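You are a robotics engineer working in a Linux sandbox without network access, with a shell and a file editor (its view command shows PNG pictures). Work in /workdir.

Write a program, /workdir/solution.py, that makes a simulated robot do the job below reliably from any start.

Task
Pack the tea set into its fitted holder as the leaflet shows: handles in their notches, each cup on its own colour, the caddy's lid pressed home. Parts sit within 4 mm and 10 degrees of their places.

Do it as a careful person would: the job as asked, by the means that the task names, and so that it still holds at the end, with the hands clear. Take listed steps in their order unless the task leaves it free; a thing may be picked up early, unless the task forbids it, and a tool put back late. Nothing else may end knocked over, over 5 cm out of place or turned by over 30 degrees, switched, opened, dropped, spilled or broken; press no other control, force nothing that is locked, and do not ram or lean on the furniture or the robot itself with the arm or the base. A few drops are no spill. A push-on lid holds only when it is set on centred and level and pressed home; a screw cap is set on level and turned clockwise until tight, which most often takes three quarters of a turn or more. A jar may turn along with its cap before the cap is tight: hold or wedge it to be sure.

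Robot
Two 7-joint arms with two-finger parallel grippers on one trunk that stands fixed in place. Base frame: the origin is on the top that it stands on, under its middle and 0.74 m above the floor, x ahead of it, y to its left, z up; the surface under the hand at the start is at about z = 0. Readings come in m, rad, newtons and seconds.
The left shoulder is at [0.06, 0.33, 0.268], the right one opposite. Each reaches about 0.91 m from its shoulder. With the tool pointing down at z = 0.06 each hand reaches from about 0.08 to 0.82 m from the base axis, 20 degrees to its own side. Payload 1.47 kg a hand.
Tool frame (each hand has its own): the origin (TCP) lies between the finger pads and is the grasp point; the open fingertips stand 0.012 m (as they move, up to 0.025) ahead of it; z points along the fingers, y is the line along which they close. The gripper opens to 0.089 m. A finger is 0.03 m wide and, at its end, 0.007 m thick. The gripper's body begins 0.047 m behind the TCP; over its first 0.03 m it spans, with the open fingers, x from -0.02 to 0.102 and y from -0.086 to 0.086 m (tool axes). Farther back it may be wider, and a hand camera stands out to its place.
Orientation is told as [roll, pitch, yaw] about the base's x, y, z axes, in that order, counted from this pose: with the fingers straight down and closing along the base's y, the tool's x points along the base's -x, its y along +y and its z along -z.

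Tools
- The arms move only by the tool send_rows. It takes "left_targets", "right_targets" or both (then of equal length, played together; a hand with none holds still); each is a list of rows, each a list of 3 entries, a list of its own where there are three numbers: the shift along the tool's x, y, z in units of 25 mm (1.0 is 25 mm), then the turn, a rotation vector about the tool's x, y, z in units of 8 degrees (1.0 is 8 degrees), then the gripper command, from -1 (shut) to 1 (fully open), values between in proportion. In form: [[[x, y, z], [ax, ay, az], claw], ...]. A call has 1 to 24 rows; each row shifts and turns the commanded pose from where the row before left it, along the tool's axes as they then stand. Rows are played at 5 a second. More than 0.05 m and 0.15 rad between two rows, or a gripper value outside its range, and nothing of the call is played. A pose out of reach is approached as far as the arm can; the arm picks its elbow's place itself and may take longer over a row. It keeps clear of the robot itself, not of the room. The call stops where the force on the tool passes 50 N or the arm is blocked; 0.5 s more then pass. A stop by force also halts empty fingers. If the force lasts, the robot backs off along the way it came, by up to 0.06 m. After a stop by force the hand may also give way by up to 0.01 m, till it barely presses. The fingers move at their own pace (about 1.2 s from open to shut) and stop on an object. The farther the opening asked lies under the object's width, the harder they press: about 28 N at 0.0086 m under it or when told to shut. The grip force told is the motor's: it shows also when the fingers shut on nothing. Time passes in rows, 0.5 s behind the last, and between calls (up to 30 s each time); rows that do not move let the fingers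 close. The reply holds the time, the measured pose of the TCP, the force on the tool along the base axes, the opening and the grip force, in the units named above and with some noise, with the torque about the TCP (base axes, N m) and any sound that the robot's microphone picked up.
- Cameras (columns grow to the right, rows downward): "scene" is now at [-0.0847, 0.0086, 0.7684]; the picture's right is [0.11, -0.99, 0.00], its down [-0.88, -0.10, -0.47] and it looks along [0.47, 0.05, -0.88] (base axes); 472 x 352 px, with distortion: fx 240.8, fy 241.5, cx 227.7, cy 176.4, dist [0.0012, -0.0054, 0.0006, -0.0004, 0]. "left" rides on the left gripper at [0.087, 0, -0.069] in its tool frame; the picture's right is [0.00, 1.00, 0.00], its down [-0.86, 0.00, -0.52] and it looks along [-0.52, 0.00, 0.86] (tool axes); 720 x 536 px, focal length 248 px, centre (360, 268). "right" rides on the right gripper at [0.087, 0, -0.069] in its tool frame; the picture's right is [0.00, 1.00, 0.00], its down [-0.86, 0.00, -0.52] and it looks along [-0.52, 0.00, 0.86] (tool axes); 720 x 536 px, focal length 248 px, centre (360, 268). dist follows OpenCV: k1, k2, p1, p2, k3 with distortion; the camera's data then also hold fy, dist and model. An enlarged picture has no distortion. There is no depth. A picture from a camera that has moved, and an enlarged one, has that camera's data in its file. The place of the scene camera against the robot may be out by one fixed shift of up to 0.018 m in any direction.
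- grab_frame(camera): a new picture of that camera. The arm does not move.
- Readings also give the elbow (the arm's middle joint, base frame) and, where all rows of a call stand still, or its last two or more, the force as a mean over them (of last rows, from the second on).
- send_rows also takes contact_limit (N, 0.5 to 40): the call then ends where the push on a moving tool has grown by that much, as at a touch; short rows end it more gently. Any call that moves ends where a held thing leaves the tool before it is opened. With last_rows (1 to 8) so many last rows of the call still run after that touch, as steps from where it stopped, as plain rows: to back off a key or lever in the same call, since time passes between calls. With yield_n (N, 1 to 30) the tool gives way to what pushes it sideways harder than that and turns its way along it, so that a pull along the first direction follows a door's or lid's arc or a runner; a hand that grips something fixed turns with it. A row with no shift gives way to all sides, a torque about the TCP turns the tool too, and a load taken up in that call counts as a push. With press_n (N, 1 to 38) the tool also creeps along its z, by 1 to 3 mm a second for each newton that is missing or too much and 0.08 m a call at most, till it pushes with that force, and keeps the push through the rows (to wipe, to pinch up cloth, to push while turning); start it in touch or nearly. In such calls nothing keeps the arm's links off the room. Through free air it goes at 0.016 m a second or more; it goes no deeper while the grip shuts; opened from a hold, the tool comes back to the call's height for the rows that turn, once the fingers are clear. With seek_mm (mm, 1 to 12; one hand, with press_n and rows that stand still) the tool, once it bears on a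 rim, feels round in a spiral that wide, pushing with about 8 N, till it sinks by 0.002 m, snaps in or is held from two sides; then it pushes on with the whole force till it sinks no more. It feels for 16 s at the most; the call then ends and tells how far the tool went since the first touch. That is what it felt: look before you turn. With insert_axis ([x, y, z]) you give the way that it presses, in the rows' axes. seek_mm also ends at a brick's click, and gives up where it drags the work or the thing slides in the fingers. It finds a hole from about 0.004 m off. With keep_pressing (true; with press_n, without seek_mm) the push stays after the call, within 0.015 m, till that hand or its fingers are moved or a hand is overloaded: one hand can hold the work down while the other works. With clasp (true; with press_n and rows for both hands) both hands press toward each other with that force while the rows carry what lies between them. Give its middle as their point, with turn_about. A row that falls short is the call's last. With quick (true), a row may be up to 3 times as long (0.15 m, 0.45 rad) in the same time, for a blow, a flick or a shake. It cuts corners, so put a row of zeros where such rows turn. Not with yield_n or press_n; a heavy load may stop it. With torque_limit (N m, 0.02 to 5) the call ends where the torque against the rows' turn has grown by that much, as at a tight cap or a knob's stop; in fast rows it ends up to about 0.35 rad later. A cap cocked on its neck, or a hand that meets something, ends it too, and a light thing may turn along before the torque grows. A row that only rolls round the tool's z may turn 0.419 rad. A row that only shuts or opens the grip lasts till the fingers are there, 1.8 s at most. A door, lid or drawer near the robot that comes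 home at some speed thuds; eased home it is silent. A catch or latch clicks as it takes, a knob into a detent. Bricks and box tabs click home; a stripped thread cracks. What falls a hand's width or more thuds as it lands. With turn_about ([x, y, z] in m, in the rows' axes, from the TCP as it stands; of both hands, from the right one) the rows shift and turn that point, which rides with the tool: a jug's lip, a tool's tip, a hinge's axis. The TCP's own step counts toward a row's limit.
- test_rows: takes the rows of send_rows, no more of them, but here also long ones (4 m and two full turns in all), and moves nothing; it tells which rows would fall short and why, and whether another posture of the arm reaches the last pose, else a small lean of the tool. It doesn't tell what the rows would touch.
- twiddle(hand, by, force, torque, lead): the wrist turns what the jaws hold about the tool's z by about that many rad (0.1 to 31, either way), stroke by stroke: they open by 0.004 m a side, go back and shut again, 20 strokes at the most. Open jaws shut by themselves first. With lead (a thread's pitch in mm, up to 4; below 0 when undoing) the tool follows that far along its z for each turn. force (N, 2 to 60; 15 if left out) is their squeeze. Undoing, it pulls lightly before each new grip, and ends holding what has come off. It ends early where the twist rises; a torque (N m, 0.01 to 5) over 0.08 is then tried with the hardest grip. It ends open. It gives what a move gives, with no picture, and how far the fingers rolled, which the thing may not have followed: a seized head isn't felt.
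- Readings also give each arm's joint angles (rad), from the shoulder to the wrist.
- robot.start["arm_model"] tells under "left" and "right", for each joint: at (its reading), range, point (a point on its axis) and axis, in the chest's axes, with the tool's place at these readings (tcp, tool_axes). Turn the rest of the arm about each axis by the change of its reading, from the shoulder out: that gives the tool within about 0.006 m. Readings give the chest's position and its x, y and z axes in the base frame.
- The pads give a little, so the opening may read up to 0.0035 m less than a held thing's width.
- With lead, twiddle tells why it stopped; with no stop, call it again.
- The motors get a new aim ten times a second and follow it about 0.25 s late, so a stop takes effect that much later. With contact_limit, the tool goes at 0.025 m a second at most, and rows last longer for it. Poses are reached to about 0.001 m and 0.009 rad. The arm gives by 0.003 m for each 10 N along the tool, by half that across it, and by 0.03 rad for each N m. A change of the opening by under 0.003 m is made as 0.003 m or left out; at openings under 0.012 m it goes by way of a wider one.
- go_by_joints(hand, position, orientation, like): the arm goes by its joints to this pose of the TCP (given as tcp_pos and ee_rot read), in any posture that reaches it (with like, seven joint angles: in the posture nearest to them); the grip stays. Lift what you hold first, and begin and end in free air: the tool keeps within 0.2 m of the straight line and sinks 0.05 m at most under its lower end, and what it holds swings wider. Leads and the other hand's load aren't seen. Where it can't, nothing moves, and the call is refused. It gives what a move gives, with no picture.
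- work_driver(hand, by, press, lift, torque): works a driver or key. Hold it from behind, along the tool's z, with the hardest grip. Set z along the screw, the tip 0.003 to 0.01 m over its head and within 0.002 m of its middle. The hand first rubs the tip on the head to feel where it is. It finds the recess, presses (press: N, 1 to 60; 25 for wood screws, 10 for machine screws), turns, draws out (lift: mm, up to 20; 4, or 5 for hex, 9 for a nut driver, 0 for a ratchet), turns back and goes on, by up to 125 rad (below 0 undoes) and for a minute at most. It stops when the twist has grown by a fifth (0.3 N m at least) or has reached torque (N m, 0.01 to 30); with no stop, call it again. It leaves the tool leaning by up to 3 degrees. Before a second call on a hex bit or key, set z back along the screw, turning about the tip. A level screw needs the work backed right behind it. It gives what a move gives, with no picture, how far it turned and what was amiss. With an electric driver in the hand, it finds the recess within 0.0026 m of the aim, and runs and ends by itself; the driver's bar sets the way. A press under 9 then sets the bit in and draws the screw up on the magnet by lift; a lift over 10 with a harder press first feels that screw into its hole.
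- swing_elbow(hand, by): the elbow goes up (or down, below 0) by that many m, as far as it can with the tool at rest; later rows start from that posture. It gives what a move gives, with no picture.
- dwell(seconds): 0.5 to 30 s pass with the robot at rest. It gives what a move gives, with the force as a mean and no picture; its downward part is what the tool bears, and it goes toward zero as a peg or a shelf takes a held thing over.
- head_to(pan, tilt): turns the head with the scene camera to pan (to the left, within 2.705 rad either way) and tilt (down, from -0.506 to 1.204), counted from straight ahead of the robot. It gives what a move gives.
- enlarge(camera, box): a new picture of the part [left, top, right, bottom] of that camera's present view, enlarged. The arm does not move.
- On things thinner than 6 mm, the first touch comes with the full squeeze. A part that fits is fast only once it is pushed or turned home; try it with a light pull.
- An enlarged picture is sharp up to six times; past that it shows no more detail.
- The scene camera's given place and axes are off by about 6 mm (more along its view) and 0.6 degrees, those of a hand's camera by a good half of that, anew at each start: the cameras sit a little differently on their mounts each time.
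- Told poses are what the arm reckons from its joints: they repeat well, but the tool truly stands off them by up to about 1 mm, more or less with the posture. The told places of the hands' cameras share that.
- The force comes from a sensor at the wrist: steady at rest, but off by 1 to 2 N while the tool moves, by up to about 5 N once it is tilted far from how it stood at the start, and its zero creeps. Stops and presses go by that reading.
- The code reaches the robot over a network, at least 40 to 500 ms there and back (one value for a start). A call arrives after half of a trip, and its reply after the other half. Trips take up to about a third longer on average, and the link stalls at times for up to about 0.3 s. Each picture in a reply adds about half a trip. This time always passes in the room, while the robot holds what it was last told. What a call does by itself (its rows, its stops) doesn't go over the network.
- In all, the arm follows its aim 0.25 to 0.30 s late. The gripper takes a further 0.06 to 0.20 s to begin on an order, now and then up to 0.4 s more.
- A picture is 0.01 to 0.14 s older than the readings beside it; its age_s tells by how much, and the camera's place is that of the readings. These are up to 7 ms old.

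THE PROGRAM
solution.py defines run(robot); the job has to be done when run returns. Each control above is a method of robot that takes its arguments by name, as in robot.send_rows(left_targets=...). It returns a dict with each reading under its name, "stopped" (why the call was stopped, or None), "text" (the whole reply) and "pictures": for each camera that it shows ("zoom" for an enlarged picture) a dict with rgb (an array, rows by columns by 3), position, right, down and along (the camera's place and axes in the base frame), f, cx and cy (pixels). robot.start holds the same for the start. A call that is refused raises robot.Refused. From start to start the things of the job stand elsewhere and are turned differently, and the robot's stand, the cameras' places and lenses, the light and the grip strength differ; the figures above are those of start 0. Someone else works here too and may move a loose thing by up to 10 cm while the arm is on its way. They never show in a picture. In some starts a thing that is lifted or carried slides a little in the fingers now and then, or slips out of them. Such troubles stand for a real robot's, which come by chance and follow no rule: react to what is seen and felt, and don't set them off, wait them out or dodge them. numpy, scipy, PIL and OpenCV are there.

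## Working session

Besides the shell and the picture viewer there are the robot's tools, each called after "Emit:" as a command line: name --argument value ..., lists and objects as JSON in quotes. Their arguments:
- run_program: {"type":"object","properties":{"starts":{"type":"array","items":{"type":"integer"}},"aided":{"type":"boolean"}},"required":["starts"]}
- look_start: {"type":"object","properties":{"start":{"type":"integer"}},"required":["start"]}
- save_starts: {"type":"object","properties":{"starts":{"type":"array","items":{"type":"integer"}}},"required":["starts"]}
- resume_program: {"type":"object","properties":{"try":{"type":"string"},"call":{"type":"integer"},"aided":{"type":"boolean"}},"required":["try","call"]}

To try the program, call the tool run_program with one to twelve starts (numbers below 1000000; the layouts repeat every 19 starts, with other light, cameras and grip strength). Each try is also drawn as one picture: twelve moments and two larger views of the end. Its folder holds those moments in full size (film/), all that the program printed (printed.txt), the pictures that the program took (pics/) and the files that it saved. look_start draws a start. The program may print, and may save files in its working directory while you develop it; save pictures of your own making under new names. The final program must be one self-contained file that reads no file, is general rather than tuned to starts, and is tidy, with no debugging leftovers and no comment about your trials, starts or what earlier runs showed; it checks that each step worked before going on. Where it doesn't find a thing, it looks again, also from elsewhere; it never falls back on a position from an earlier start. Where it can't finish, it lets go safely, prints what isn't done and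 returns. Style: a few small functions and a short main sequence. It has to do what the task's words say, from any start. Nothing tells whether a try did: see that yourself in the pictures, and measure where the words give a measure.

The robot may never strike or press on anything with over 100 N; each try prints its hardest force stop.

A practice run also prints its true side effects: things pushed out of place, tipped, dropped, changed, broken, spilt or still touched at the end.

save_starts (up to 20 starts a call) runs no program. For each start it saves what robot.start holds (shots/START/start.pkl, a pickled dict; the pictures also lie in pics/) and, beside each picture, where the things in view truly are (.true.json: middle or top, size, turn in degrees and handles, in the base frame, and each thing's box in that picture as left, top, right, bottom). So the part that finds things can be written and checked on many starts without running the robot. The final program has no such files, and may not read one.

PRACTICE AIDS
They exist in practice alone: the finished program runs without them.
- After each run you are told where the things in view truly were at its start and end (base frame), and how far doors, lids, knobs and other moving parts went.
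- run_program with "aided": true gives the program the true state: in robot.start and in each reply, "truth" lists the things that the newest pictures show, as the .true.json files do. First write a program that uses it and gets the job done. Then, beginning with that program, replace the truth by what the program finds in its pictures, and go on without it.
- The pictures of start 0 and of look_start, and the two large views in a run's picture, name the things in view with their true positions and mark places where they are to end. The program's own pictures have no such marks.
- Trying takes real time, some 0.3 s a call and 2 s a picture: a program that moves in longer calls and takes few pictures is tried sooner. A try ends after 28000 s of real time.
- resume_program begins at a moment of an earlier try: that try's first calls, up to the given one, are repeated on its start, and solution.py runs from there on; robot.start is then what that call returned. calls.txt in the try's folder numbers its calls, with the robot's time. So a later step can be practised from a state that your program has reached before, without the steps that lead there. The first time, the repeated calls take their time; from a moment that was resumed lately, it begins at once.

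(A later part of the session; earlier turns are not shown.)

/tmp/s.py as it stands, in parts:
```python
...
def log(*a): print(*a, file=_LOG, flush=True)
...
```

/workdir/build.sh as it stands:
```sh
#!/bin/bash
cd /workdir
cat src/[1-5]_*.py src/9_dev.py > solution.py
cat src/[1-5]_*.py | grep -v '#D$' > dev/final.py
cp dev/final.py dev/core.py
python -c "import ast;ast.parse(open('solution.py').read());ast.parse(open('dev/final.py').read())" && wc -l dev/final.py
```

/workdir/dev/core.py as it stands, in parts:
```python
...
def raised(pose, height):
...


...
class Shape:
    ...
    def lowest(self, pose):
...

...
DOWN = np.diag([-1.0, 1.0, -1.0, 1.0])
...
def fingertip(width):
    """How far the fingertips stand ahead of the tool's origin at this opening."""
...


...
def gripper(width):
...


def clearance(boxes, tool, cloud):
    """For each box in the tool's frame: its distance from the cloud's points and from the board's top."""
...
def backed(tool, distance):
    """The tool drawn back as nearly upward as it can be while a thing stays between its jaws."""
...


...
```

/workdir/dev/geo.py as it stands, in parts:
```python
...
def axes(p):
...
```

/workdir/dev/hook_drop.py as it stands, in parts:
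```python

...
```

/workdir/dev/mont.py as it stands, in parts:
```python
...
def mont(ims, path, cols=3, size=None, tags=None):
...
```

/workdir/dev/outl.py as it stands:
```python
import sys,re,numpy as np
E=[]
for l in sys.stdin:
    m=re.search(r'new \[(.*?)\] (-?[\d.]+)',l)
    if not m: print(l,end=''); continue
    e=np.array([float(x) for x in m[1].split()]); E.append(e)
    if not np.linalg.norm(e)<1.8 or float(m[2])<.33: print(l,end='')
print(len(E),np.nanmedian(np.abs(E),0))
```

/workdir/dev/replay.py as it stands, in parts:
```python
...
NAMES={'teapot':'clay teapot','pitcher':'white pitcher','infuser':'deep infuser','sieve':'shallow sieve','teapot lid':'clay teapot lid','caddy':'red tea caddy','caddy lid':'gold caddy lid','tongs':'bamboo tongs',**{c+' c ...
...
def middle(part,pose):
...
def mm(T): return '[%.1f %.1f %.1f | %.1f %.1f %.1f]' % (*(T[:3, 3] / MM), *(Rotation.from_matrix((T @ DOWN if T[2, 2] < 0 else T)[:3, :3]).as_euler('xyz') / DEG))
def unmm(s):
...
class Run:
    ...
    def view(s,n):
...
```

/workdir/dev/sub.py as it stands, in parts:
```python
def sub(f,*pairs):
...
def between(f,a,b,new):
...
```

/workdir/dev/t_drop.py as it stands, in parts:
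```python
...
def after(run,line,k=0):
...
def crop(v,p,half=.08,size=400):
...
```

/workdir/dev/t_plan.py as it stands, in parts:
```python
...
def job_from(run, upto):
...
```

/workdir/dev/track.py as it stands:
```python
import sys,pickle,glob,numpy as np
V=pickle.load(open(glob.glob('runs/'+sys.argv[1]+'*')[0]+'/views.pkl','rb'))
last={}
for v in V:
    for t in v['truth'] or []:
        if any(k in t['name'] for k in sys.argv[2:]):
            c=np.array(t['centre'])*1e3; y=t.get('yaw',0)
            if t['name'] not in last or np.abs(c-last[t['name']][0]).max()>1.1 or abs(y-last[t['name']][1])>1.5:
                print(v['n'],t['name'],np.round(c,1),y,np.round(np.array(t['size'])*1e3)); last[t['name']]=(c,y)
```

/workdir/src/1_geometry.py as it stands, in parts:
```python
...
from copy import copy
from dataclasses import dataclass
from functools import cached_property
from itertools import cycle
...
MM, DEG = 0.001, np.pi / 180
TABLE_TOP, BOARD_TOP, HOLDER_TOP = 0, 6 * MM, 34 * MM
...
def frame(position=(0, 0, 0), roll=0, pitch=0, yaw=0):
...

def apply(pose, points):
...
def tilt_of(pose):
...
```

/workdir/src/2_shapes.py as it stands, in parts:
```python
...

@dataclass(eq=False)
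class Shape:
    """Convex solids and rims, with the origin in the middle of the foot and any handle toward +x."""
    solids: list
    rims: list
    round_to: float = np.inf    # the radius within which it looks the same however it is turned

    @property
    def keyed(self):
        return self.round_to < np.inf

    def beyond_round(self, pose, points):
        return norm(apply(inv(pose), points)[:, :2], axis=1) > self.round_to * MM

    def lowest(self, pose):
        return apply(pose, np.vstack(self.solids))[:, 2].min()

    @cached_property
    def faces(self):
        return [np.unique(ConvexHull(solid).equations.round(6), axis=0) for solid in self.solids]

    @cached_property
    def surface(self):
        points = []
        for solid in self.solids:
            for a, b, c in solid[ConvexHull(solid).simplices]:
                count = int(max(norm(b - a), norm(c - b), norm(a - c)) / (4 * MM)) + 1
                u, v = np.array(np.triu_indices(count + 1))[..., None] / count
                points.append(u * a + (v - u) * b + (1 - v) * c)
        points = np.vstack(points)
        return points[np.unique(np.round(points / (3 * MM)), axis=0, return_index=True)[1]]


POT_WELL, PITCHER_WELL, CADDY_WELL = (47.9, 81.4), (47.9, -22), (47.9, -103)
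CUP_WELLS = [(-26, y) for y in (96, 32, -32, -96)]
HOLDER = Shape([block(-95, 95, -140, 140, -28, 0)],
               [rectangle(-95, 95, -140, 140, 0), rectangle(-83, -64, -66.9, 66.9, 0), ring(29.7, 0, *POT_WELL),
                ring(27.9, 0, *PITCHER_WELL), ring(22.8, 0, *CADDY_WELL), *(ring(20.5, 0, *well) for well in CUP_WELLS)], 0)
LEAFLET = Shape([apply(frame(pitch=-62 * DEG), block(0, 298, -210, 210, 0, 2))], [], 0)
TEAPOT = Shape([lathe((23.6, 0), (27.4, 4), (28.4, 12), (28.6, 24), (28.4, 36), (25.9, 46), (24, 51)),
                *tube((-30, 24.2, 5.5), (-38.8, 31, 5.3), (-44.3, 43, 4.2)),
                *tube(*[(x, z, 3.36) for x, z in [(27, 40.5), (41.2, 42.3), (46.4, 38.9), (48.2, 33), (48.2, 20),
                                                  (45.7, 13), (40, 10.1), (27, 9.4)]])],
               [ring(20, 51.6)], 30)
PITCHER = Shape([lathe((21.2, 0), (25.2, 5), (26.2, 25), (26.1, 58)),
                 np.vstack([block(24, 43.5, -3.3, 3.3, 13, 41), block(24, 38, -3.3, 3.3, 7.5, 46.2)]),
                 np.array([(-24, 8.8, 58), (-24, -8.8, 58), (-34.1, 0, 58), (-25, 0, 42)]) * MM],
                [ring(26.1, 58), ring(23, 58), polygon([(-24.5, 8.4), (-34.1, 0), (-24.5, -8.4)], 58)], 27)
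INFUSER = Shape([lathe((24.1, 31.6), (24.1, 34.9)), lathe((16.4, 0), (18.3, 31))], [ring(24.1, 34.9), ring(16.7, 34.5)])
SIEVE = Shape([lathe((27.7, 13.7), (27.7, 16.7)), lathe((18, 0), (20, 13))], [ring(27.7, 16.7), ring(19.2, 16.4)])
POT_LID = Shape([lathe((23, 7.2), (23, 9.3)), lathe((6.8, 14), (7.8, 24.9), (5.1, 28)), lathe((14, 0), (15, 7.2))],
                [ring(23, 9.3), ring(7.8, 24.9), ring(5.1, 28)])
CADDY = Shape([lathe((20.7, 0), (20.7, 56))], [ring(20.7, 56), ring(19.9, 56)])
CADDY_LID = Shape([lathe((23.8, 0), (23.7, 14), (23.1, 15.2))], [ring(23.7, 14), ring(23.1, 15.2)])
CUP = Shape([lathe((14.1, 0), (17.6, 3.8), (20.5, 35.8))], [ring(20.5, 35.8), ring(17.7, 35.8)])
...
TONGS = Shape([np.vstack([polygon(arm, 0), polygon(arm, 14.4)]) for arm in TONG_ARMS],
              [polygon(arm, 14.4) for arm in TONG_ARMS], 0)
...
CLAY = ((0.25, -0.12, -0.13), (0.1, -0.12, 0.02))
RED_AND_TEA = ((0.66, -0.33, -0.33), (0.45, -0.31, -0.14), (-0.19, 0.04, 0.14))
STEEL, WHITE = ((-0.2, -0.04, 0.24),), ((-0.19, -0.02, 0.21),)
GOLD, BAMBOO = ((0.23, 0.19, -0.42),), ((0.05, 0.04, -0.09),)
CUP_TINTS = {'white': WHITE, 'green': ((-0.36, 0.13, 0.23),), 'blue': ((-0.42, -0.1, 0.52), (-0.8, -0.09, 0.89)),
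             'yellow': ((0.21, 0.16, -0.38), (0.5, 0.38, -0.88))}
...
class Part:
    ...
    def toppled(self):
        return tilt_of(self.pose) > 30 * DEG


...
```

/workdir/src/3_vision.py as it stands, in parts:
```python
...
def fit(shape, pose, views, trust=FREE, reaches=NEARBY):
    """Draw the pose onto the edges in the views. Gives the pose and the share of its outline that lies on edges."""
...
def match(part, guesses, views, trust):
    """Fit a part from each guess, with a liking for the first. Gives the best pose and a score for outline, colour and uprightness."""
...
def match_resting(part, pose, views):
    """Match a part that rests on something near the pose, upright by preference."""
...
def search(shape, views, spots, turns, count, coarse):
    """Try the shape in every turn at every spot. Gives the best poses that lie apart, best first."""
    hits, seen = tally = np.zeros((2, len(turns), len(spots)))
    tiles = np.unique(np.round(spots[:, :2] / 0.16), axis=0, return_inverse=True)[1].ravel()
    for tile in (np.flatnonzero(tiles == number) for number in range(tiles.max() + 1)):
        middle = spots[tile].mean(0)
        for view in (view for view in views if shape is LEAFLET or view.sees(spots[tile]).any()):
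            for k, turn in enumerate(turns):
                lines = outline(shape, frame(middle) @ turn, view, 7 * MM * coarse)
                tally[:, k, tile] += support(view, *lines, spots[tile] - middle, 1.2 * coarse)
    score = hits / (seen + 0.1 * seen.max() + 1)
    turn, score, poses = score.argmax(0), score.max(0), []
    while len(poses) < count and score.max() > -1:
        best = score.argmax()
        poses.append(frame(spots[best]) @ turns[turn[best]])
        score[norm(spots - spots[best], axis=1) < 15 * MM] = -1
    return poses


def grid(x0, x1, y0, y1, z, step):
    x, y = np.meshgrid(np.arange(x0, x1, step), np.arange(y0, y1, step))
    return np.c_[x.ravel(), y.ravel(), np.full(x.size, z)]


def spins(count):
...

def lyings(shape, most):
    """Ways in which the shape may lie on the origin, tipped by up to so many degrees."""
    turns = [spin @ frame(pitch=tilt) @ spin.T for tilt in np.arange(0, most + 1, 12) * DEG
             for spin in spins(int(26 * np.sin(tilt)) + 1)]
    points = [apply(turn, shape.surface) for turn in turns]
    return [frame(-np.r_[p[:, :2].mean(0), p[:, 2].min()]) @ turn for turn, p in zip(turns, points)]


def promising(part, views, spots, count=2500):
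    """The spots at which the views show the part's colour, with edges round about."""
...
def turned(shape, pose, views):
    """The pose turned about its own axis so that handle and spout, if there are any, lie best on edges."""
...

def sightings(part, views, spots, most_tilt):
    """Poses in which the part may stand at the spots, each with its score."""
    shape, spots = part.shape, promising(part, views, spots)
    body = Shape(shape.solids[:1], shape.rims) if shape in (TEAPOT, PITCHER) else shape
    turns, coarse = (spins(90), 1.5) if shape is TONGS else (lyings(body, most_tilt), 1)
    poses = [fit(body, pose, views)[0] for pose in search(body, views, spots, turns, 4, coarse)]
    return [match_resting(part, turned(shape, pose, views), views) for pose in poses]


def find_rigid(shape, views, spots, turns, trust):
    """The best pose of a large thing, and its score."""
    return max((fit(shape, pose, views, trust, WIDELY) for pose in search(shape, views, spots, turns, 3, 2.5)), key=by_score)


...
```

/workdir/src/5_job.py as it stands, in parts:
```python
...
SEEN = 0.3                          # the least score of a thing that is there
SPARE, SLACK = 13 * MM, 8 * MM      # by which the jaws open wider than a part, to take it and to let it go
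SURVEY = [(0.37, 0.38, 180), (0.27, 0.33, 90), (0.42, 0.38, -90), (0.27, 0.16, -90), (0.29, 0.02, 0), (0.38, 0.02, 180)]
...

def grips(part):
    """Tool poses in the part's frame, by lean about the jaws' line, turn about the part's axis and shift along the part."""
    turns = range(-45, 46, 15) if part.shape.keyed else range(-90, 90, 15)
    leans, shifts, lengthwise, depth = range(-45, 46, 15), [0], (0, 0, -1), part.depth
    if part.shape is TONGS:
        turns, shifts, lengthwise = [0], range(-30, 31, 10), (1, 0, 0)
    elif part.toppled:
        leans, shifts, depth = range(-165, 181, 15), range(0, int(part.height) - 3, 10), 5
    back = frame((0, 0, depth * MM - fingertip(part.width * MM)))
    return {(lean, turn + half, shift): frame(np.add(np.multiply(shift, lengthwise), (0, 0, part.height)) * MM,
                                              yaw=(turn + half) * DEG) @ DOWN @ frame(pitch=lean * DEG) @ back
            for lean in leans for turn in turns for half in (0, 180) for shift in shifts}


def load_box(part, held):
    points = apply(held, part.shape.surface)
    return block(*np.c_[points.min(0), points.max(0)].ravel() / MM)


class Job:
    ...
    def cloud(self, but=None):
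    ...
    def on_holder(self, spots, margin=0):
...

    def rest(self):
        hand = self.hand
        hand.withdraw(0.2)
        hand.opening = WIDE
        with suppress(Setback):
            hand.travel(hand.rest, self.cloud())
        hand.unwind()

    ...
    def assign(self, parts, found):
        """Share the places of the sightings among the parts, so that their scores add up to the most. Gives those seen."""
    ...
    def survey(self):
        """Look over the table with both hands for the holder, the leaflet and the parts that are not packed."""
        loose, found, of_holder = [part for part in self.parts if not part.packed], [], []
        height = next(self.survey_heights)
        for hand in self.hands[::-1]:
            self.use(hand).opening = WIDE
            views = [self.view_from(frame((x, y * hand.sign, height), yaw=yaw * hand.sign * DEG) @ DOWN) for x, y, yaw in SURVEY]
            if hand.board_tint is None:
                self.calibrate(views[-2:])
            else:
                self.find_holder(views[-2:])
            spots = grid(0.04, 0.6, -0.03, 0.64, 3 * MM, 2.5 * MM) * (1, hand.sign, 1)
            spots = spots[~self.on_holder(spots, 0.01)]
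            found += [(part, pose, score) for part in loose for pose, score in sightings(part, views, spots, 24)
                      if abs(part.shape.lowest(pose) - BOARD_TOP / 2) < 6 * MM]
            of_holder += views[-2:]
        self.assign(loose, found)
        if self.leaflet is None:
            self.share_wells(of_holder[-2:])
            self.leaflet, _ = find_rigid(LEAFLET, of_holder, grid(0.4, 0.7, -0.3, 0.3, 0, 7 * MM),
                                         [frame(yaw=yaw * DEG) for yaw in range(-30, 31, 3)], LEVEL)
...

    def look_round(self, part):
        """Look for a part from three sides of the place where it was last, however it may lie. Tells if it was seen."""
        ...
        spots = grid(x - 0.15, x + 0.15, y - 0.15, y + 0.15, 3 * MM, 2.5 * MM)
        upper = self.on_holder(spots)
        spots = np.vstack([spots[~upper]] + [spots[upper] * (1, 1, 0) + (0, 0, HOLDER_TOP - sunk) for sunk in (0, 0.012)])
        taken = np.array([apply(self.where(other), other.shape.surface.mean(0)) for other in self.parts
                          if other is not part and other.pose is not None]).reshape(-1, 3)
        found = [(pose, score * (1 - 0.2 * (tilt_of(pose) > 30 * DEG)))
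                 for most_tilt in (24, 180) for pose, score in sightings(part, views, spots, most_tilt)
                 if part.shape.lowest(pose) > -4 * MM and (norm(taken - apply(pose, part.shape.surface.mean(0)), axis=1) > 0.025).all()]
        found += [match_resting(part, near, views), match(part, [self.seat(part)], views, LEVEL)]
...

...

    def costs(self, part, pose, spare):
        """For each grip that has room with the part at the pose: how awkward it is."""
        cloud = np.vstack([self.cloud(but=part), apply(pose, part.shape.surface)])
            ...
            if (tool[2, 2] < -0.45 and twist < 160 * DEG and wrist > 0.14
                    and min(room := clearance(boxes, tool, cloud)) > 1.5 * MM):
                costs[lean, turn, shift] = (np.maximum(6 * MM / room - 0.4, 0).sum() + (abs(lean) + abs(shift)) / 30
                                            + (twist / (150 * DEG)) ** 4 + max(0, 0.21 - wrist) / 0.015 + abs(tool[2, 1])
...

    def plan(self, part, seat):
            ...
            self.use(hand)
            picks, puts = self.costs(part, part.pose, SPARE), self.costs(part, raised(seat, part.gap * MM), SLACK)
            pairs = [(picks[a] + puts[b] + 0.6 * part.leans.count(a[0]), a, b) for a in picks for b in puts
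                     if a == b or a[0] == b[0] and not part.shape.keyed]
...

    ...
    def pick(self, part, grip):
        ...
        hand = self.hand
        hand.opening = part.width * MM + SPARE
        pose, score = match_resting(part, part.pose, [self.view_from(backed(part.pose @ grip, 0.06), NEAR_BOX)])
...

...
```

View /workdir/view/inf.png

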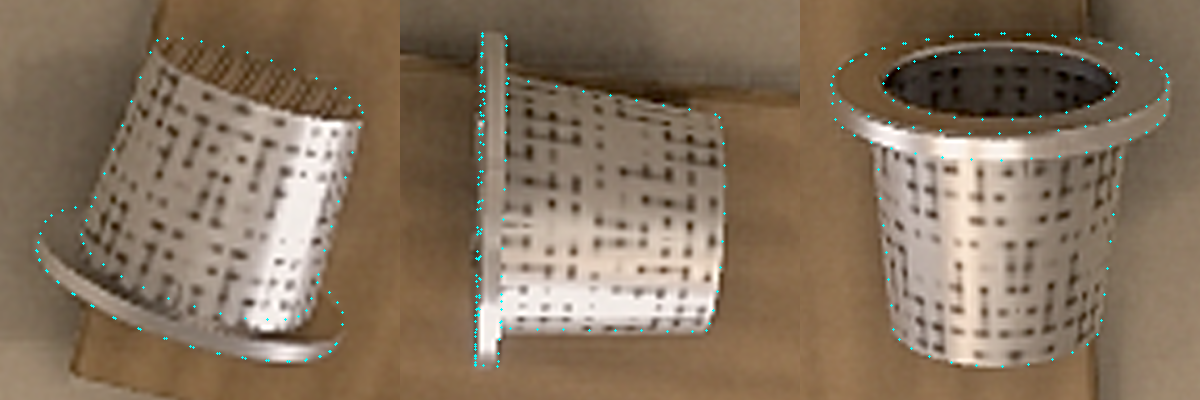

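```bash
cd /workdir; python - <<'EOF'
import sys; sys.path.insert(0,'dev')
from sub import *
f='src/3_vision.py'
between(f,'def lyings(','    points = [apply(turn','''def lyings(shape, fallen):
    """Ways in which the shape may lie on the origin: about upright, or anyhow if it may have fallen."""
    if shape is TONGS:
        turns = [spin @ frame(pitch=tilt * DEG) for tilt in ((-20, -10, 10, 20) if fallen else (0,)) for spin in spins(90)]
    else:
        turns = [spin @ frame(pitch=tilt) @ spin.T for tilt in np.arange(0, 181 if fallen else 25, 12) * DEG
                 for spin in spins(int(26 * np.sin(tilt)) + 1)]
''')
between(f,'def sightings(','def find_rigid','''def sightings(part, views, spots):
    """Poses in which the part may be at the spots, each with its score. A part that lies has to be seen more clearly."""
    shape, spots = part.shape, promising(part, views, spots)
    body = Shape(shape.solids[:1], shape.rims) if shape in (TEAPOT, PITCHER) else shape
    poses = [fit(body, pose, views)[0] for fallen in {False, part.attempts > 1}
             for pose in search(body, views, spots, lyings(body, fallen), 4, 1.5 if shape is TONGS else 1)]
    found = [match_resting(part, turned(shape, pose, views), views) for pose in poses]
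    return [(pose, score * (0.8 if tilt_of(pose) > TOPPLED else 1)) for pose, score in found]


''')
sub('src/2_shapes.py',('tilt_of(self.pose) > 30 * DEG','tilt_of(self.pose) > TOPPLED'))
sub('src/1_geometry.py',('34 * MM\n','34 * MM\nTOPPLED = 30 * DEG\n'))
f='src/5_job.py'
sub(f,('''    def rest(self):''','''    def before_leaflet(self, spots):
        """The spots that the leaflet doesn't hide: its drawings look like the parts."""
        if self.leaflet is None:
            return spots
        x, y, _ = apply(inv(self.leaflet), spots).T
        return spots[(x < 0) | (abs(y) > 0.25)]

    def rest(self):'''),
('''            spots = spots[~self.on_holder(spots, 0.01)]
''','''            spots = self.before_leaflet(spots[~self.on_holder(spots, 0.01)])
'''),('sightings(part, views, spots, 24)','sightings(part, views, spots)'),
('''        upper = self.on_holder(spots)
        spots = np.vstack([spots[~upper]] + [spots[upper] * (1, 1, 0) + (0, 0, HOLDER_TOP - sunk) for sunk in (0, 0.012)])
''','''        upper, cloud = self.on_holder(spots), self.cloud(but=part)
        spots = np.vstack([spots[~upper], cloud[(cloud[:, 2] > HOLDER_TOP + 0.015) & self.on_holder(cloud)],
                           *(spots[upper] * (1, 1, 0) + (0, 0, HOLDER_TOP - sunk) for sunk in (0, 0.012))])
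'''),
('''        found = [(pose, score * (1 - 0.2 * (tilt_of(pose) > 30 * DEG)))
                 for most_tilt in (24, 180) for pose, score in sightings(part, views, spots, most_tilt)
''','''        found = [(pose, score) for pose, score in sightings(part, views, self.before_leaflet(spots))
'''),
('''    turns = range(-45, 46, 15) if part.shape.keyed else range(-90, 90, 15)''','''    turns = range(-45, 46, 15) if part.shape.keyed and not part.toppled else range(-90, 90, 15)'''),
('''min(room := clearance(boxes, tool, cloud)) > 1.5 * MM):''','''min(room := clearance(boxes, tool, cloud)) > 1.5 * MM
                    and all(clearance(boxes, backed(tool, way), cloud).min() > 1.5 * MM for way in (0.015, 0.03))):'''))
EOF
./build.sh; cat > /tmp/t2.py <<'EOF'
import sys,time; sys.path.insert(0,'dev')
from t_drop import *
from t_plan import job_from
for run,line,name in [('024_start66',170,'teapot'),('024_start66',190,'teapot'),('024_start67',144,'pitcher'),('024_start67',431,'teapot lid'),('024_start67',1278,'yellow cup'),('024_start67',1502,'tongs'),('024_start68',178,'infuser'),('024_start68',678,'white cup'),('024_start69',145,'pitcher'),('024_start69',444,'caddy')]:
    R=Run(run); job,P=job_from(run,line); part=P[name]; part.attempts=2
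    L=open(R.d+'/log.txt').read().split('\n')
    k=next(i for i in range(line,len(L)) if L[i].startswith('   seen'))
    ns=[int(l.split()[1]) for l in L[:k] if l.startswith('   pic')][-3:]
    views=[R.view(n) for n in ns]; it=iter(views)
    part.pose=unmm([l for l in L[:line+1] if l.startswith('DROP')][-1].split('[')[1].split(']')[0])
    job.use=lambda h:h; job.view_from=lambda *a:next(it)
    t=time.time(); ok=job.look_round(part); tr=[v.truth.get(NAMES[name]) for v in views]; tr=[x for x in tr if x]
    print(run,name,bool(ok),mm(part.pose),'tilt %.0f'%(tilt_of(part.pose)/DEG),'err',np.round((middle(part,part.pose)-tr[0]['centre'])*1e3) if tr else None,'%.0fs'%(time.time()-t))
    job.hand=min(job.hands,key=lambda h:norm(part.pose[:2,3]-h.base))
    for spare in (SPARE,22*MM,32*MM):
        t=time.time(); picks=job.costs(part,part.pose,spare); puts=job.costs(part,part.pose,SLACK); both=[a for a in picks if a in puts]
        print('    ',spare,len(picks),len(both),[(a,round(picks[a],1)) for a in sorted(both,key=picks.get)[:4]],'%.1fs'%(time.time()-t))
EOF
python /tmp/t2.py 2>&1 | sed 's/np.float64//g'
```

```text
1075 dev/final.py
024_start66 teapot True [388.0 263.8 34.0 | -89.5 -32.7 19.6] tilt 90 err [-0.  0.  0.] 10s
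     0.013000000000000001 18 18 [((-90, 150, 0), (5.1)), ((-90, 150, 10), (5.4)), ((-75, 150, 0), (5.4)), ((-90, 150, 20), (5.7))] 2.2s
     0.022 66 18 [((-90, 150, 0), (4.5)), ((-90, 150, 10), (4.8)), ((-75, 150, 0), (4.9)), ((-90, 150, 20), (5.2))] 2.4s
     0.032 68 18 [((-90, 150, 0), (4.2)), ((-75, 150, 0), (4.4)), ((-90, 150, 10), (4.6)), ((-75, 150, 10), (4.8))] 2.4s
024_start66 teapot True [381.0 248.6 35.0 | -88.4 14.7 -163.4] tilt 92 err [0. 1. 1.] 11s
     0.013000000000000001 0 0 [] 2.1s
     0.022 14 0 [] 2.1s
     0.032 25 0 [] 2.2s
024_start67 pitcher True [470.5 -19.8 32.7 | -89.0 -31.2 94.6] tilt 91 err [-0.  1.  1.] 8s
     0.013000000000000001 24 19 [((105, 240, 30), (5.4)), ((105, 240, 20), (5.5)), ((105, 240, 10), (5.7)), ((-75, 60, 20), (5.8))] 4.7s
     0.022 44 19 [((105, 240, 20), (4.9)), ((105, 240, 10), (5.0)), ((105, 240, 30), (5.1)), ((-75, 60, 10), (5.3))] 4.8s
     0.032 55 19 [((105, 240, 10), (4.5)), ((105, 240, 20), (4.6)), ((120, 240, 0), (4.9)), ((-75, 60, 10), (4.9))] 4.9s
024_start67 teapot lid True [319.1 120.3 29.3 | -41.5 -20.1 112.5] tilt 135 err [0. 0. 0.] 5s
     0.013000000000000001 0 0 [] 3.0s
     0.022 0 0 [] 3.1s
     0.032 0 0 [] 3.1s
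024_start67 yellow cup True [357.8 -177.9 79.1 | 0.3 -0.3 -0.0] tilt 0 err [-0. -0.  0.] 3s
     0.013000000000000001 147 147 [((0, 225, 0), (0.0)), ((0, 210, 0), (0.0)), ((0, 240, 0), (0.0)), ((0, 195, 0), (0.0))] 2.2s
     0.022 147 147 [((0, 225, 0), (0.0)), ((0, 210, 0), (0.0)), ((0, 240, 0), (0.0)), ((0, 195, 0), (0.0))] 2.1s
     0.032 147 147 [((0, 225, 0), (0.0)), ((0, 210, 0), (0.0)), ((0, 240, 0), (0.0)), ((0, 195, 0), (0.0))] 2.2s
024_start67 tongs True [442.9 -8.3 23.8 | 15.5 13.9 48.8] tilt 21 err [ 0. -0. -0.] 12s
     0.013000000000000001 30 29 [((0, 180, -10), (2.3)), ((0, 180, 0), (2.3)), ((0, 180, -20), (2.7)), ((0, 180, 10), (2.9))] 1.1s
     0.022 29 28 [((0, 180, 0), (1.2)), ((0, 180, -10), (1.4)), ((0, 180, 10), (1.6)), ((0, 180, -20), (1.8))] 1.1s
     0.032 29 27 [((0, 180, 0), (0.8)), ((0, 180, -10), (1.1)), ((0, 180, 10), (1.2)), ((0, 180, -20), (1.5))] 1.2s
024_start68 infuser True [487.8 409.5 21.9 | -77.5 3.5 -2.8] tilt 77 err [-0.  1.  1.] 5s
     0.013000000000000001 99 97 [((-15, 90, 0), (1.7)), ((-30, 90, 0), (1.8)), ((45, -90, 0), (1.8)), ((-45, 90, 0), (2.0))] 1.6s
     0.022 106 97 [((-15, 90, 0), (1.5)), ((-30, 90, 0), (1.6)), ((45, -90, 0), (1.7)), ((-45, 90, 0), (1.9))] 1.6s
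     0.032 109 97 [((-15, 90, 0), (1.3)), ((-30, 90, 0), (1.5)), ((45, -90, 0), (1.6)), ((-45, 90, 0), (1.8))] 1.6s
024_start68 white cup True [201.8 -70.5 2.0 | -6.6 9.0 0.1] tilt 11 err [-3. -1. -5.] 4s
     0.013000000000000001 40 38 [((0, 210, 0), (0.0)), ((0, 225, 0), (0.0)), ((0, 195, 0), (0.3)), ((15, 210, 0), (0.5))] 0.9s
     0.022 40 36 [((0, 210, 0), (0.0)), ((0, 225, 0), (0.0)), ((0, 195, 0), (0.2)), ((15, 210, 0), (0.5))] 0.9s
     0.032 42 36 [((0, 210, 0), (0.0)), ((0, 225, 0), (0.0)), ((0, 195, 0), (0.1)), ((0, 240, 0), (0.3))] 0.9s
024_start69 pitcher True [286.5 248.9 32.7 | 89.3 -31.3 56.7] tilt 91 err [1. 1. 1.] 7s
     0.013000000000000001 36 32 [((-90, -45, 0), (4.1)), ((-90, -45, 10), (4.4)), ((-105, -45, 0), (4.7)), ((-90, -45, 20), (4.9))] 1.7s
     0.022 33 29 [((-90, -45, 0), (3.8)), ((-90, -45, 10), (4.2)), ((-105, -45, 0), (4.5)), ((-90, -45, 20), (4.6))] 1.7s
     0.032 42 36 [((-90, -45, 0), (3.7)), ((-90, -45, 10), (4.0)), ((-105, -45, 0), (4.4)), ((-90, -45, 20), (4.4))] 1.7s
024_start69 caddy True [454.9 -85.2 26.6 | 89.7 45.8 54.2] tilt 90 err [ 1.  1. -0.] 4s
     0.013000000000000001 103 99 [((75, 135, 0), (2.8)), ((75, 135, 10), (2.9)), ((90, 135, 0), (3.0)), ((-75, -45, 0), (3.2))] 5.4s
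     0.022 109 99 [((75, 135, 0), (2.9)), ((75, 135, 10), (2.9)), ((90, 135, 0), (3.0)), ((-75, -45, 0), (3.2))] 5.6s
     0.032 122 99 [((75, 135, 10), (2.9)), ((75, 135, 0), (3.0)), ((90, 135, 0), (3.0)), ((75, 150, 0), (3.2))] 5.6s
```

```bash
cd /workdir; sed -n 678,790p runs/024_start68/log.txt | grep -E "seen|found white|SETB|close|held|plan" | cut -c1-130; python dev/track.py 024_start68 "white cup" | head -6; cat > /tmp/t1.py <<'EOF'
import sys; sys.path.insert(0,'dev')
from t_drop import *
R=Run('024_start68'); part=PARTS['white cup']
views=[R.view(after('024_start68',678,k)) for k in range(3)]
c=[v.truth[NAMES['white cup']]['centre'] for v in views if NAMES['white cup'] in v.truth][0]
mont([crop(v,c,.06) for v in views],'view/inf.png',3)
EOF
python /tmp/t1.py
```

```text
SETBACK white cup let go on purpose
   seen [202.1 -67.9 7.9 | -3.0 9.7 0.2] 0.31
   seen [369.6 106.6 40.3 | -1.7 26.5 -0.0] 0.19
   seen [187.8 -73.9 35.3 | -29.1 -56.1 51.3] 0.35
   seen [216.3 35.1 34.5 | 0.5 73.5 0.0] 0.11
   seen [220.7 -25.1 59.8 | 0.4 0.1 10.1] -0.02
   seen [295.2 178.9 20.2 | 0.0 0.0 -90.1] 0.17
found white cup [187.8 -73.9 35.3 | -29.1 -56.1 51.3] 0.35
plan white cup right (90, 195, 30) (90, 195, 30) 4.11 4.11 tries 1
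close white cup [186.6 -76.7 37.2 | -16.4 -49.0 46.3] moved [0.0 -2.4 -2.6 | -8.8 7.7 -0.5] 0.26
SETBACK white cup it is not where it was
   seen [205.2 -68.6 1.0 | -2.5 3.5 -0.1] 0.40
   seen [336.6 50.3 35.7 | 4.3 -8.0 -0.2] 0.19
   seen [341.9 56.9 27.9 | 8.8 -6.6 -1.8] 0.18
   seen [58.5 -9.5 5.8 | -4.0 -23.2 1.5] 0.13
   seen [224.5 -62.7 23.0 | 61.9 -74.1 -46.6] 0.51
   seen [58.5 -6.8 11.5 | -1.4 -52.2 0.1] 0.29
   seen [62.8 9.3 17.3 | 1.4 -52.2 -0.1] 0.26
   seen [275.9 36.0 68.8 | 20.5 59.8 23.5] 0.18
   seen [187.7 -73.6 35.9 | -27.6 -53.5 48.9] 0.47
   seen [294.7 176.9 19.8 | 0.0 0.0 -89.8] 0.00
found white cup [224.5 -62.7 23.0 | 61.9 -74.1 -46.6] 0.51
plan white cup right (-45, 195, 0) (-45, 195, 0) 1.97 2.06 tries 2
close white cup [224.4 -63.1 23.0 | 62.8 -74.3 -47.7] moved [0.0 -0.4 0.2 | -0.1 -0.3 0.0] 0.59
held white cup [24.8 -0.2 42.9 | -15.1 -44.0 -159.4] slid [0.6 0.2 -0.2 | 0.3 -0.6 -0.0] 0.52
6 small white cup [ 187. -116.   22.] -52.0 [41. 39. 36.]
475 small white cup [ 187. -115.   37.] -51.0 [41. 39. 36.]
485 small white cup [208. -67.  25.] -98.0 [41. 39. 36.]
557 small white cup [208. -67.  41.] -98.0 [41. 39. 36.]
570 small white cup [ 440. -440.   18.] -179.0 [41. 39. 36.]
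583 small white cup [ 440. -439.   33.] -179.0 [41. 39. 36.]
```

View /workdir/view/inf.png

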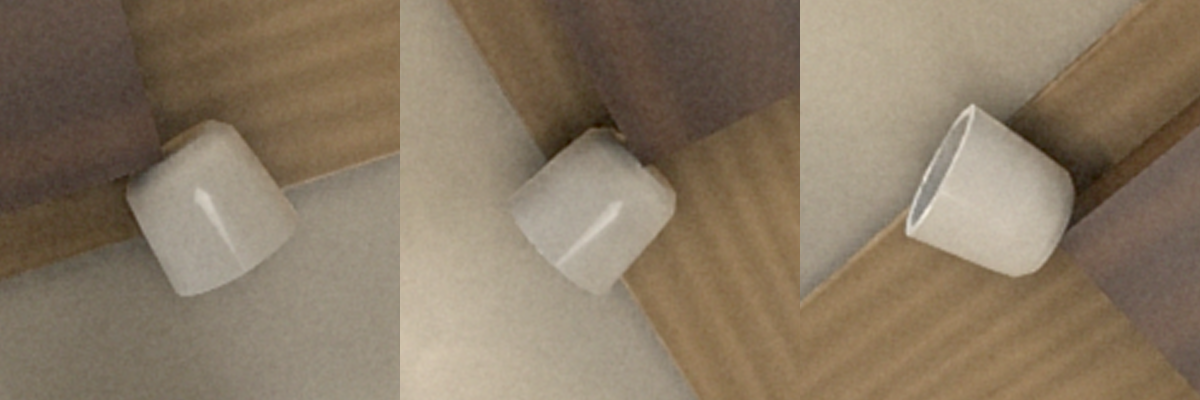

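```bash
cd /workdir; python - <<'EOF'
import sys; sys.path.insert(0,'dev')
from sub import *
f='src/3_vision.py'
between(f,'    score = hits / (seen + 0.1','def grid','''    score, axes, poses = hits / (seen + 0.1 * seen.max() + 1), np.array(turns)[:, :3, 2], []
    while len(poses) < count and score.max() > -1:
        k, best = np.unravel_index(score.argmax(), score.shape)
        poses.append(frame(spots[best]) @ turns[k])
        score[np.ix_(axes @ axes[k] > 0.6, norm(spots - spots[best], axis=1) < 15 * MM)] = -1
    return poses


''')
sub(f,('lyings(body, fallen), 4, 1.5','lyings(body, fallen), 8 if fallen else 4, 1.5'),
 ('Gives the best poses that lie apart, best first.','Gives the best poses that differ in place or tilt, best first.'))
f='src/5_job.py'
sub(f,('''    def costs(self, part, pose, spare):
        """For each grip that has room with the part at the pose: how awkward it is."""''','''    def costs(self, part, pose, spare, approach=()):
        """For each grip that has room with the part at the pose, and at these distances before: how awkward it is."""'''),
('for way in (0.015, 0.03))):','for way in approach)):'),
('''            picks, puts = self.costs(part, part.pose, SPARE), self.costs(part, raised(seat, part.gap * MM), SLACK)
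''','''            picks = self.costs(part, part.pose, part.spare, (0.015, 0.03))
            puts = self.costs(part, raised(seat, part.gap * MM), SLACK)
'''),
('hand.opening = part.width * MM + SPARE','hand.opening = part.width * MM + part.spare'),
('SPARE, SLACK = 13 * MM, 8 * MM      # by which the jaws open wider than a part, to take it and to let it go','SLACK = 8 * MM                      # by which the jaws open wider than a part to let it go'))
sub('src/2_shapes.py',('''> TOPPLED
''','''> TOPPLED

    @property
    def spare(self):
        """By how much the jaws open wider than the part to take it."""
        return (24 if self.toppled else 13) * MM
'''))
EOF
./build.sh; cat > dev/t_round.py <<'EOF'
import sys,time; sys.path.insert(0,'dev')
from t_drop import *
from t_plan import job_from
for run in sys.argv[1:]:
  R=Run(run); L=open(R.d+'/log.txt').read().split('\n')
  for line,l in enumerate(L):
    m=re.match(r'DROP (.*?) (\[.*\])',l)
    if not m: continue
    name=m[1]; job,P=job_from(run,line); part=P[name]; part.attempts=2
    k=next(i for i in range(line,len(L)) if L[i].startswith('   seen'))
    ns=[int(l.split()[1]) for l in L[:k] if l.startswith('   pic')][-3:]
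    views=[R.view(n) for n in ns]; it=iter(views); part.pose=unmm(m[2])
    job.use=lambda h:h; job.view_from=lambda *a:next(it)
    sc=[]; assign=job.assign; job.assign=lambda p,f:(sc.extend(sorted(x[2] for x in f)[::-1]),assign(p,f))[1]
    t=time.time(); ok=job.look_round(part); tr=[v.truth.get(NAMES[name]) for v in views]; tr=[x for x in tr if x]
    out=(run[-2:],name,bool(ok),'%.2f'%sc[0],mm(part.pose),'tilt %.0f'%(tilt_of(part.pose)/DEG),'err',np.round((middle(part,part.pose)-tr[0]['centre'])*1e3) if tr else None,'%.0fs'%(time.time()-t))
    job.hand=min(job.hands,key=lambda h:norm(part.pose[:2,3]-h.base)); extra=''
    if part.toppled:
        picks=job.costs(part,part.pose,part.spare,(.015,.03)); puts=job.costs(part,part.pose,SLACK); both=[a for a in picks if a in puts]
        extra=(len(both),sorted(both,key=lambda a:picks[a]+puts[a])[:2])
    print(*out,extra)
EOF
python dev/t_round.py 024_start66 024_start67 > /tmp/a.txt & python dev/t_round.py 024_start68 024_start69; wait; cat /tmp/a.txt
```

```text
1080 dev/final.py
68 teapot True 0.52 [420.4 340.8 6.1 | 0.3 0.2 17.1] tilt 0 err [-0.  1. -0.] 12s 
68 infuser True 0.38 [487.8 409.5 21.9 | -77.5 3.5 -2.8] tilt 77 err [-0.  1.  1.] 5s (97, [(-15, 90, 0), (-30, 90, 0)])
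68 sieve True 0.71 [287.1 300.1 6.1 | -0.4 0.1 0.0] tilt 0 err [ 0.  0. -1.] 5s 
68 caddy True 0.72 [384.6 -32.9 34.0 | -0.4 -0.0 -0.0] tilt 0 err [-0. -1. -0.] 5s 
68 caddy lid True 0.76 [449.6 -238.8 6.8 | -1.4 1.7 -0.1] tilt 2 err [-0. -1.  0.] 4s 
68 white cup True 0.41 [224.1 -62.7 22.9 | 60.2 -73.7 -44.8] tilt 82 err [-1. -1.  0.] 4s (83, [(-30, 195, 0), (-45, 195, 0)])
68 yellow cup True 0.78 [318.1 -52.8 34.2 | -0.6 0.6 -0.0] tilt 1 err [-1. -1.  0.] 3s 
69 teapot True 0.55 [442.8 320.6 6.3 | 0.7 0.3 13.4] tilt 1 err [ 1.  1. -0.] 13s 
69 pitcher True 0.49 [286.5 248.9 32.7 | 89.3 -31.3 56.7] tilt 91 err [1. 1. 1.] 9s (32, [(-90, -45, 0), (-90, -45, 10)])
69 infuser True 0.70 [405.7 383.6 6.4 | -0.3 0.5 0.0] tilt 1 err [ 1.  1. -0.] 6s 
69 sieve True 0.67 [285.3 421.6 6.2 | -0.1 -0.2 -0.2] tilt 0 err [ 1.  1. -0.] 6s 
69 caddy True 0.51 [454.9 -85.2 26.6 | 89.7 45.8 54.2] tilt 90 err [ 1.  1. -0.] 5s (99, [(75, 135, 0), (75, 135, 10)])
69 white cup True 0.78 [374.9 -255.1 6.1 | -0.2 0.1 -0.1] tilt 0 err [-0. -0. -0.] 5s 
66 teapot True 0.33 [388.0 263.8 34.0 | -89.5 -32.7 19.6] tilt 90 err [-0.  0.  0.] 12s (23, [(-30, 135, 0), (-90, 150, 0)])
66 sieve True 0.72 [299.6 280.7 6.4 | -1.6 -0.3 -0.1] tilt 2 err [-0. -0. -0.] 6s 
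66 caddy True 0.72 [390.6 -45.0 34.0 | -0.1 -0.0 0.0] tilt 0 err [-0.  1. -0.] 5s 
66 white cup True 0.82 [268.9 88.2 34.5 | 1.7 0.8 0.0] tilt 2 err [-1.  1.  0.] 4s 
66 green cup True 0.79 [441.3 56.2 6.0 | 0.3 -0.2 0.0] tilt 0 err [-1.  1. -0.] 4s 
67 teapot False 0.26 [405.1 82.3 58.4 | -0.1 0.0 14.2] tilt 0 err [   6. -357.   58.] 10s 
67 pitcher True 0.49 [470.5 -19.8 32.7 | -89.0 -31.2 94.6] tilt 91 err [-0.  1.  1.] 9s (21, [(105, 240, 30), (105, 240, 20)])
67 teapot lid True 0.34 [319.1 120.3 29.3 | -41.5 -20.1 112.5] tilt 135 err [0. 0. 0.] 6s (0, [])
67 caddy True 0.74 [405.0 -321.2 5.9 | 0.2 0.3 0.0] tilt 0 err [ 0. -0. -0.] 6s 
67 white cup True 0.53 [364.4 -72.4 37.0 | 81.5 20.5 17.0] tilt 82 err [ 0. -0.  1.] 4s (0, [])
67 blue cup True 0.76 [348.3 -268.0 6.0 | 0.1 0.2 0.0] tilt 0 err [ 0. -0. -0.] 5s 
67 yellow cup True 0.75 [357.8 -177.9 79.1 | 0.3 -0.3 -0.0] tilt 0 err [-0. -0.  0.] 4s 
67 tongs True 0.67 [442.9 -8.3 23.8 | 15.5 13.9 48.8] tilt 21 err [ 0. -0. -0.] 12s 
```

```bash
cd /workdir; cat > /tmp/t3.py <<'EOF'
import sys,time; sys.path.insert(0,'dev')
from t_drop import *
from t_plan import job_from
job,P=job_from('024_start67',431); part=P['teapot lid']; part.pose=unmm('[319.1 120.3 29.3 | -41.5 -20.1 112.5]')@DOWN
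print(tilt_of(part.pose)/DEG, part.shape.lowest(part.pose), middle(part,part.pose))
part.width,part.height=46,8.3
job.hand=job.hands[0]
for label in ('as found','free'):
    picks=job.costs(part,part.pose,part.spare,(.015,.03)); puts=job.costs(part,part.pose,SLACK); both=[a for a in picks if a in puts]
    print(label,len(both),[(a,round(float(picks[a]+puts[a]),1)) for a in sorted(both,key=lambda a:picks[a]+puts[a])[:12]])
    part.pose=frame((0,.2,0))@part.pose
EOF
python /tmp/t3.py
```

```text
134.69559171506106 0.005981781463515863 [0.32629157 0.12717914 0.01945324]
as found 17 [((105, 240, 0), 8.6), ((-105, 60, 0), 8.8), ((120, 240, 0), 8.9), ((-120, 60, 0), 9.1), ((-90, 60, 0), 9.9), ((135, 240, 0), 10.1), ((-135, 60, 0), 10.2), ((-135, 45, 0), 10.4), ((135, 225, 0), 10.5), ((120, 225, 0), 11.3), ((-120, 45, 0), 11.3), ((150, 240, 0), 12.4)]
free 26 [((105, 240, 0), 8.5), ((120, 240, 0), 8.6), ((135, 240, 0), 9.1), ((-105, 60, 0), 9.8), ((-120, 60, 0), 9.9), ((135, 255, 0), 10.0), ((120, 255, 0), 10.2), ((135, 225, 0), 10.2), ((-135, 60, 0), 10.4), ((150, 240, 0), 10.6), ((-90, 60, 0), 10.9), ((120, 225, 0), 11.1)]
```

```bash
cd /workdir; ./build.sh; grep -n "part.width\|part.height\|\.width" src/*.py | cut -c1-170; sed -n '/^class Part/,$p' src/2_shapes.py
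```

```text
1080 dev/final.py
src/3_vision.py:205:    top = (0, 0, part.height * MM)
src/4_hand.py:57:        self.width = reply[self.side + '_grip_width']
src/4_hand.py:64:        return self.opening == 0 and self.width > 4 * MM
src/4_hand.py:101:            log('   rows', self.side, len(rows), options, mm(self.pose), 'off', mm(inv(path[:first + 24][-1]) @ self.pose), 'w %.1f' % (self.width / MM)
src/4_hand.py:135:        boxes = gripper(max(self.opening, self.width)) + ([] if load is None else [load])
src/4_hand.py:149:        return keep(View(picture, self, [apply(self.pose, finger) for finger in fingers(self.width)]), picture)  #D
src/4_hand.py:150:        return View(picture, self, [apply(self.pose, finger) for finger in fingers(self.width)])
src/5_job.py:17:        leans, shifts, depth = range(-165, 181, 15), range(0, int(part.height) - 3, 10), 5
src/5_job.py:18:    back = frame((0, 0, depth * MM - fingertip(part.width * MM)))
src/5_job.py:19:    return {(lean, turn + half, shift): frame(np.add(np.multiply(shift, lengthwise), (0, 0, part.height)) * MM,
src/5_job.py:197:        cloud = cloud[(norm(local[:, :2], axis=1) > (part.width / 2 + 5) * MM) & (norm(local, axis=1) < 0.3)]
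src/5_job.py:198:        boxes, costs = gripper(part.width * MM + spare), {}
src/5_job.py:238:        hand.opening = part.width * MM + part.spare
src/5_job.py:248:        if not hand.holds or abs(hand.width - part.width * MM) > 4.5 * MM and not part.toppled:
src/5_job.py:311:                if clearance(gripper(hand.width + SLACK), tool, cloud).min() > 1.5 * MM:
src/5_job.py:332:            hand.grip(max(hand.width, part.width * MM) + SLACK)
src/9_dev.py:11:    _VIEWS.append(dict(n=Spy.n, side=h.side, pose=h.pose, width=h.width, mount=h.mount, pic={k: v for k, v in picture.items() if k != 'rgb'}, truth=Spy.tr
class Part:
    name: str
    shape: Shape
    tints: tuple
    width: float            # between the finger pads
    height: float           # of the grip over the foot
    depth: float            # of the fingertips past the grip
    sunk: float             # of the foot under the top of what it sits in
    gap: float = 0          # over the seat at release, where the fingertips would meet the seat's rim
    well: tuple = (0, 0)    # the seat's place on the holder
    base: 'Part' = None     # the part that it sits in, if not the holder
    pose: np.ndarray = None
    packed: bool = False
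    attempts: int = 0
    leans: tuple = ()       # of the grips that were tried on it

    @property
    def toppled(self):
        return tilt_of(self.pose) > TOPPLED

    @property
    def spare(self):
        """By how much the jaws open wider than the part to take it."""
        return (24 if self.toppled else 13) * MM


def tea_set():
    """The parts, in the leaflet's order."""
    teapot = Part('teapot', TEAPOT, CLAY, 57, 30, 10, 14, well=POT_WELL)
    pitcher = Part('pitcher', PITCHER, WHITE, 52.4, 42, 14, 14, well=PITCHER_WELL)
    infuser = Part('infuser', INFUSER, STEEL, 48.2, 33.2, 4.5, 31.6, gap=3, base=teapot)
    sieve = Part('sieve', SIEVE, STEEL, 55.4, 15.2, 4.5, 13.7, gap=2, base=pitcher)
    pot_lid = Part('teapot lid', POT_LID, CLAY, 15.8, 24.5, 7, 7, base=infuser)
    caddy = Part('caddy', CADDY, RED_AND_TEA, 41.4, 44, 14, 14, well=CADDY_WELL)
    caddy_lid = Part('caddy lid', CADDY_LID, GOLD, 47.4, 11.5, 5, 9.5, base=caddy)
    cups = [Part(colour + ' cup', CUP, tints, 40.6, 34, 12, 14) for colour, tints in CUP_TINTS.items()]
    tongs = Part('tongs', TONGS, BAMBOO, 12.6, 12.5, 4.5, 5.5, well=(-73.5, 0))
    return [teapot, pitcher, infuser, sieve, pot_lid, caddy, caddy_lid, *cups, tongs]
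```

```bash
cd /workdir; python - <<'EOF'
import sys; sys.path.insert(0,'dev')
from sub import *
between('src/2_shapes.py','@dataclass(eq=False)\nclass Part:',None,'''@dataclass
class Hold:
    """Where the jaws take a part."""
    width: float            # between the finger pads
    height: float           # of the grip over the foot
    depth: float = 5        # of the fingertips past the grip
    spare: float = 13       # by which the jaws open wider on the way there


@dataclass(eq=False)
class Part:
    name: str
    shape: Shape
    tints: tuple
    usual: Hold
    sunk: float             # of the foot under the top of what it sits in
    gap: float = 0          # over the seat at release, where the fingertips would meet the seat's rim
    well: tuple = (0, 0)    # the seat's place on the holder
    base: 'Part' = None     # the part that it sits in, if not the holder
    brim: Hold = None       # where to take it once it has toppled, if not at the usual place
    pose: np.ndarray = None
    packed: bool = False
    attempts: int = 0
    leans: tuple = ()       # of the grips that were tried on it

    @property
    def toppled(self):
        return tilt_of(self.pose) > TOPPLED

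    @property
    def hold(self):
        return replace(self.brim or self.usual, depth=5, spare=24) if self.toppled else self.usual


def tea_set():
    """The parts, in the leaflet's order."""
    teapot = Part('teapot', TEAPOT, CLAY, Hold(57, 30, 10), 14, well=POT_WELL)
    pitcher = Part('pitcher', PITCHER, WHITE, Hold(52.4, 42, 14), 14, well=PITCHER_WELL)
    infuser = Part('infuser', INFUSER, STEEL, Hold(48.2, 33.2, 4.5), 31.6, gap=3, base=teapot)
    sieve = Part('sieve', SIEVE, STEEL, Hold(55.4, 15.2, 4.5), 13.7, gap=2, base=pitcher)
    pot_lid = Part('teapot lid', POT_LID, CLAY, Hold(15.8, 24.5, 7), 7, base=infuser, brim=Hold(46, 8.3))
    caddy = Part('caddy', CADDY, RED_AND_TEA, Hold(41.4, 44, 14), 14, well=CADDY_WELL)
    caddy_lid = Part('caddy lid', CADDY_LID, GOLD, Hold(47.4, 11.5, 5), 9.5, base=caddy)
    cups = [Part(colour + ' cup', CUP, tints, Hold(40.6, 34, 12), 14) for colour, tints in CUP_TINTS.items()]
    tongs = Part('tongs', TONGS, BAMBOO, Hold(12.6, 12.5, 4.5), 5.5, well=(-73.5, 0))
    return [teapot, pitcher, infuser, sieve, pot_lid, caddy, caddy_lid, *cups, tongs]


''')
sub('src/1_geometry.py',('import dataclass\n','import dataclass, replace\n'))
sub('src/3_vision.py',('part.height * MM','part.usual.height * MM'))
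f='src/5_job.py'
between(f,'def grips(part):','def load_box','''def grips(part):
    """Tool poses in the part's frame, by lean about the jaws' line, turn about the part's axis and shift along it."""
    hold, leans, turns, shifts, lengthwise = part.hold, range(-45, 46, 15), range(-90, 90, 15), [0], (0, 0, -1)
    if part.shape is TONGS:
        turns, shifts, lengthwise = [0], range(-30, 31, 10), (1, 0, 0)
    elif part.toppled:
        leans, shifts = range(-165, 181, 15), range(0, int(hold.height) - 3, 10)
    elif part.shape.keyed:
        turns = range(-45, 46, 15)
    back = frame((0, 0, hold.depth * MM - fingertip(hold.width * MM)))
    spots = {shift: (np.multiply(shift, lengthwise) + (0, 0, hold.height)) * MM for shift in shifts}
    return {(lean, turn + half, shift): frame(spot, yaw=(turn + half) * DEG) @ DOWN @ frame(pitch=lean * DEG) @ back
            for lean in leans for turn in turns for half in (0, 180) for shift, spot in spots.items()}


''')
sub(f,('(part.width / 2 + 5)','(part.hold.width / 2 + 5)'),('gripper(part.width * MM + spare)','gripper(part.hold.width * MM + spare)'),
('part.pose, part.spare, (0.015','part.pose, part.hold.spare * MM, (0.015'),
('part.width * MM + part.spare','(part.hold.width + part.hold.spare) * MM'),
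('abs(hand.width - part.width * MM)','abs(hand.width - part.hold.width * MM)'),
('max(hand.width, part.width * MM)','max(hand.width, part.hold.width * MM)'))
EOF
sed -i 's/part.spare,/part.hold.spare*MM,/' dev/t_round.py; ./build.sh; python dev/t_round.py 024_start67 2>&1 | cut -c1-170; python dev/t_match.py 021_start59 023_start64 2>&1 | python dev/outl.py | tail -20
```

```text
1088 dev/final.py
67 teapot False 0.26 [405.1 82.3 58.4 | -0.1 0.0 14.2] tilt 0 err [   6. -357.   58.] 11s 
67 pitcher True 0.49 [470.5 -19.8 32.7 | -89.0 -31.2 94.6] tilt 91 err [-0.  1.  1.] 8s (21, [(105, 240, 30), (105, 240, 20)])
67 teapot lid True 0.34 [319.1 120.3 29.3 | -41.5 -20.1 112.5] tilt 135 err [0. 0. 0.] 6s (17, [(105, 240, 0), (-105, 60, 0)])
67 caddy True 0.74 [405.0 -321.2 5.9 | 0.2 0.3 0.0] tilt 0 err [ 0. -0. -0.] 6s 
67 white cup True 0.53 [364.4 -72.4 37.0 | 81.5 20.5 17.0] tilt 82 err [ 0. -0.  1.] 4s (0, [])
67 blue cup True 0.76 [348.3 -268.0 6.0 | 0.1 0.2 0.0] tilt 0 err [ 0. -0. -0.] 5s 
67 yellow cup True 0.75 [357.8 -177.9 79.1 | 0.3 -0.3 -0.0] tilt 0 err [-0. -0.  0.] 3s 
67 tongs True 0.67 [442.9 -8.3 23.8 | 15.5 13.9 48.8] tilt 21 err [ 0. -0. -0.] 12s 
59 62   held teapot start [ 1.7  1.1 -0.6] old [ 1.5  1.  -0.1] 0.48 new [ 1.5  1.  -0.1] 0.47 tilt 0  0.7s
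76 [0.5 0.3 0.2]
```

```bash
cd /workdir; ./build.sh; cat dev/hook_drop.py >> solution.py
```

```text
1088 dev/final.py
```

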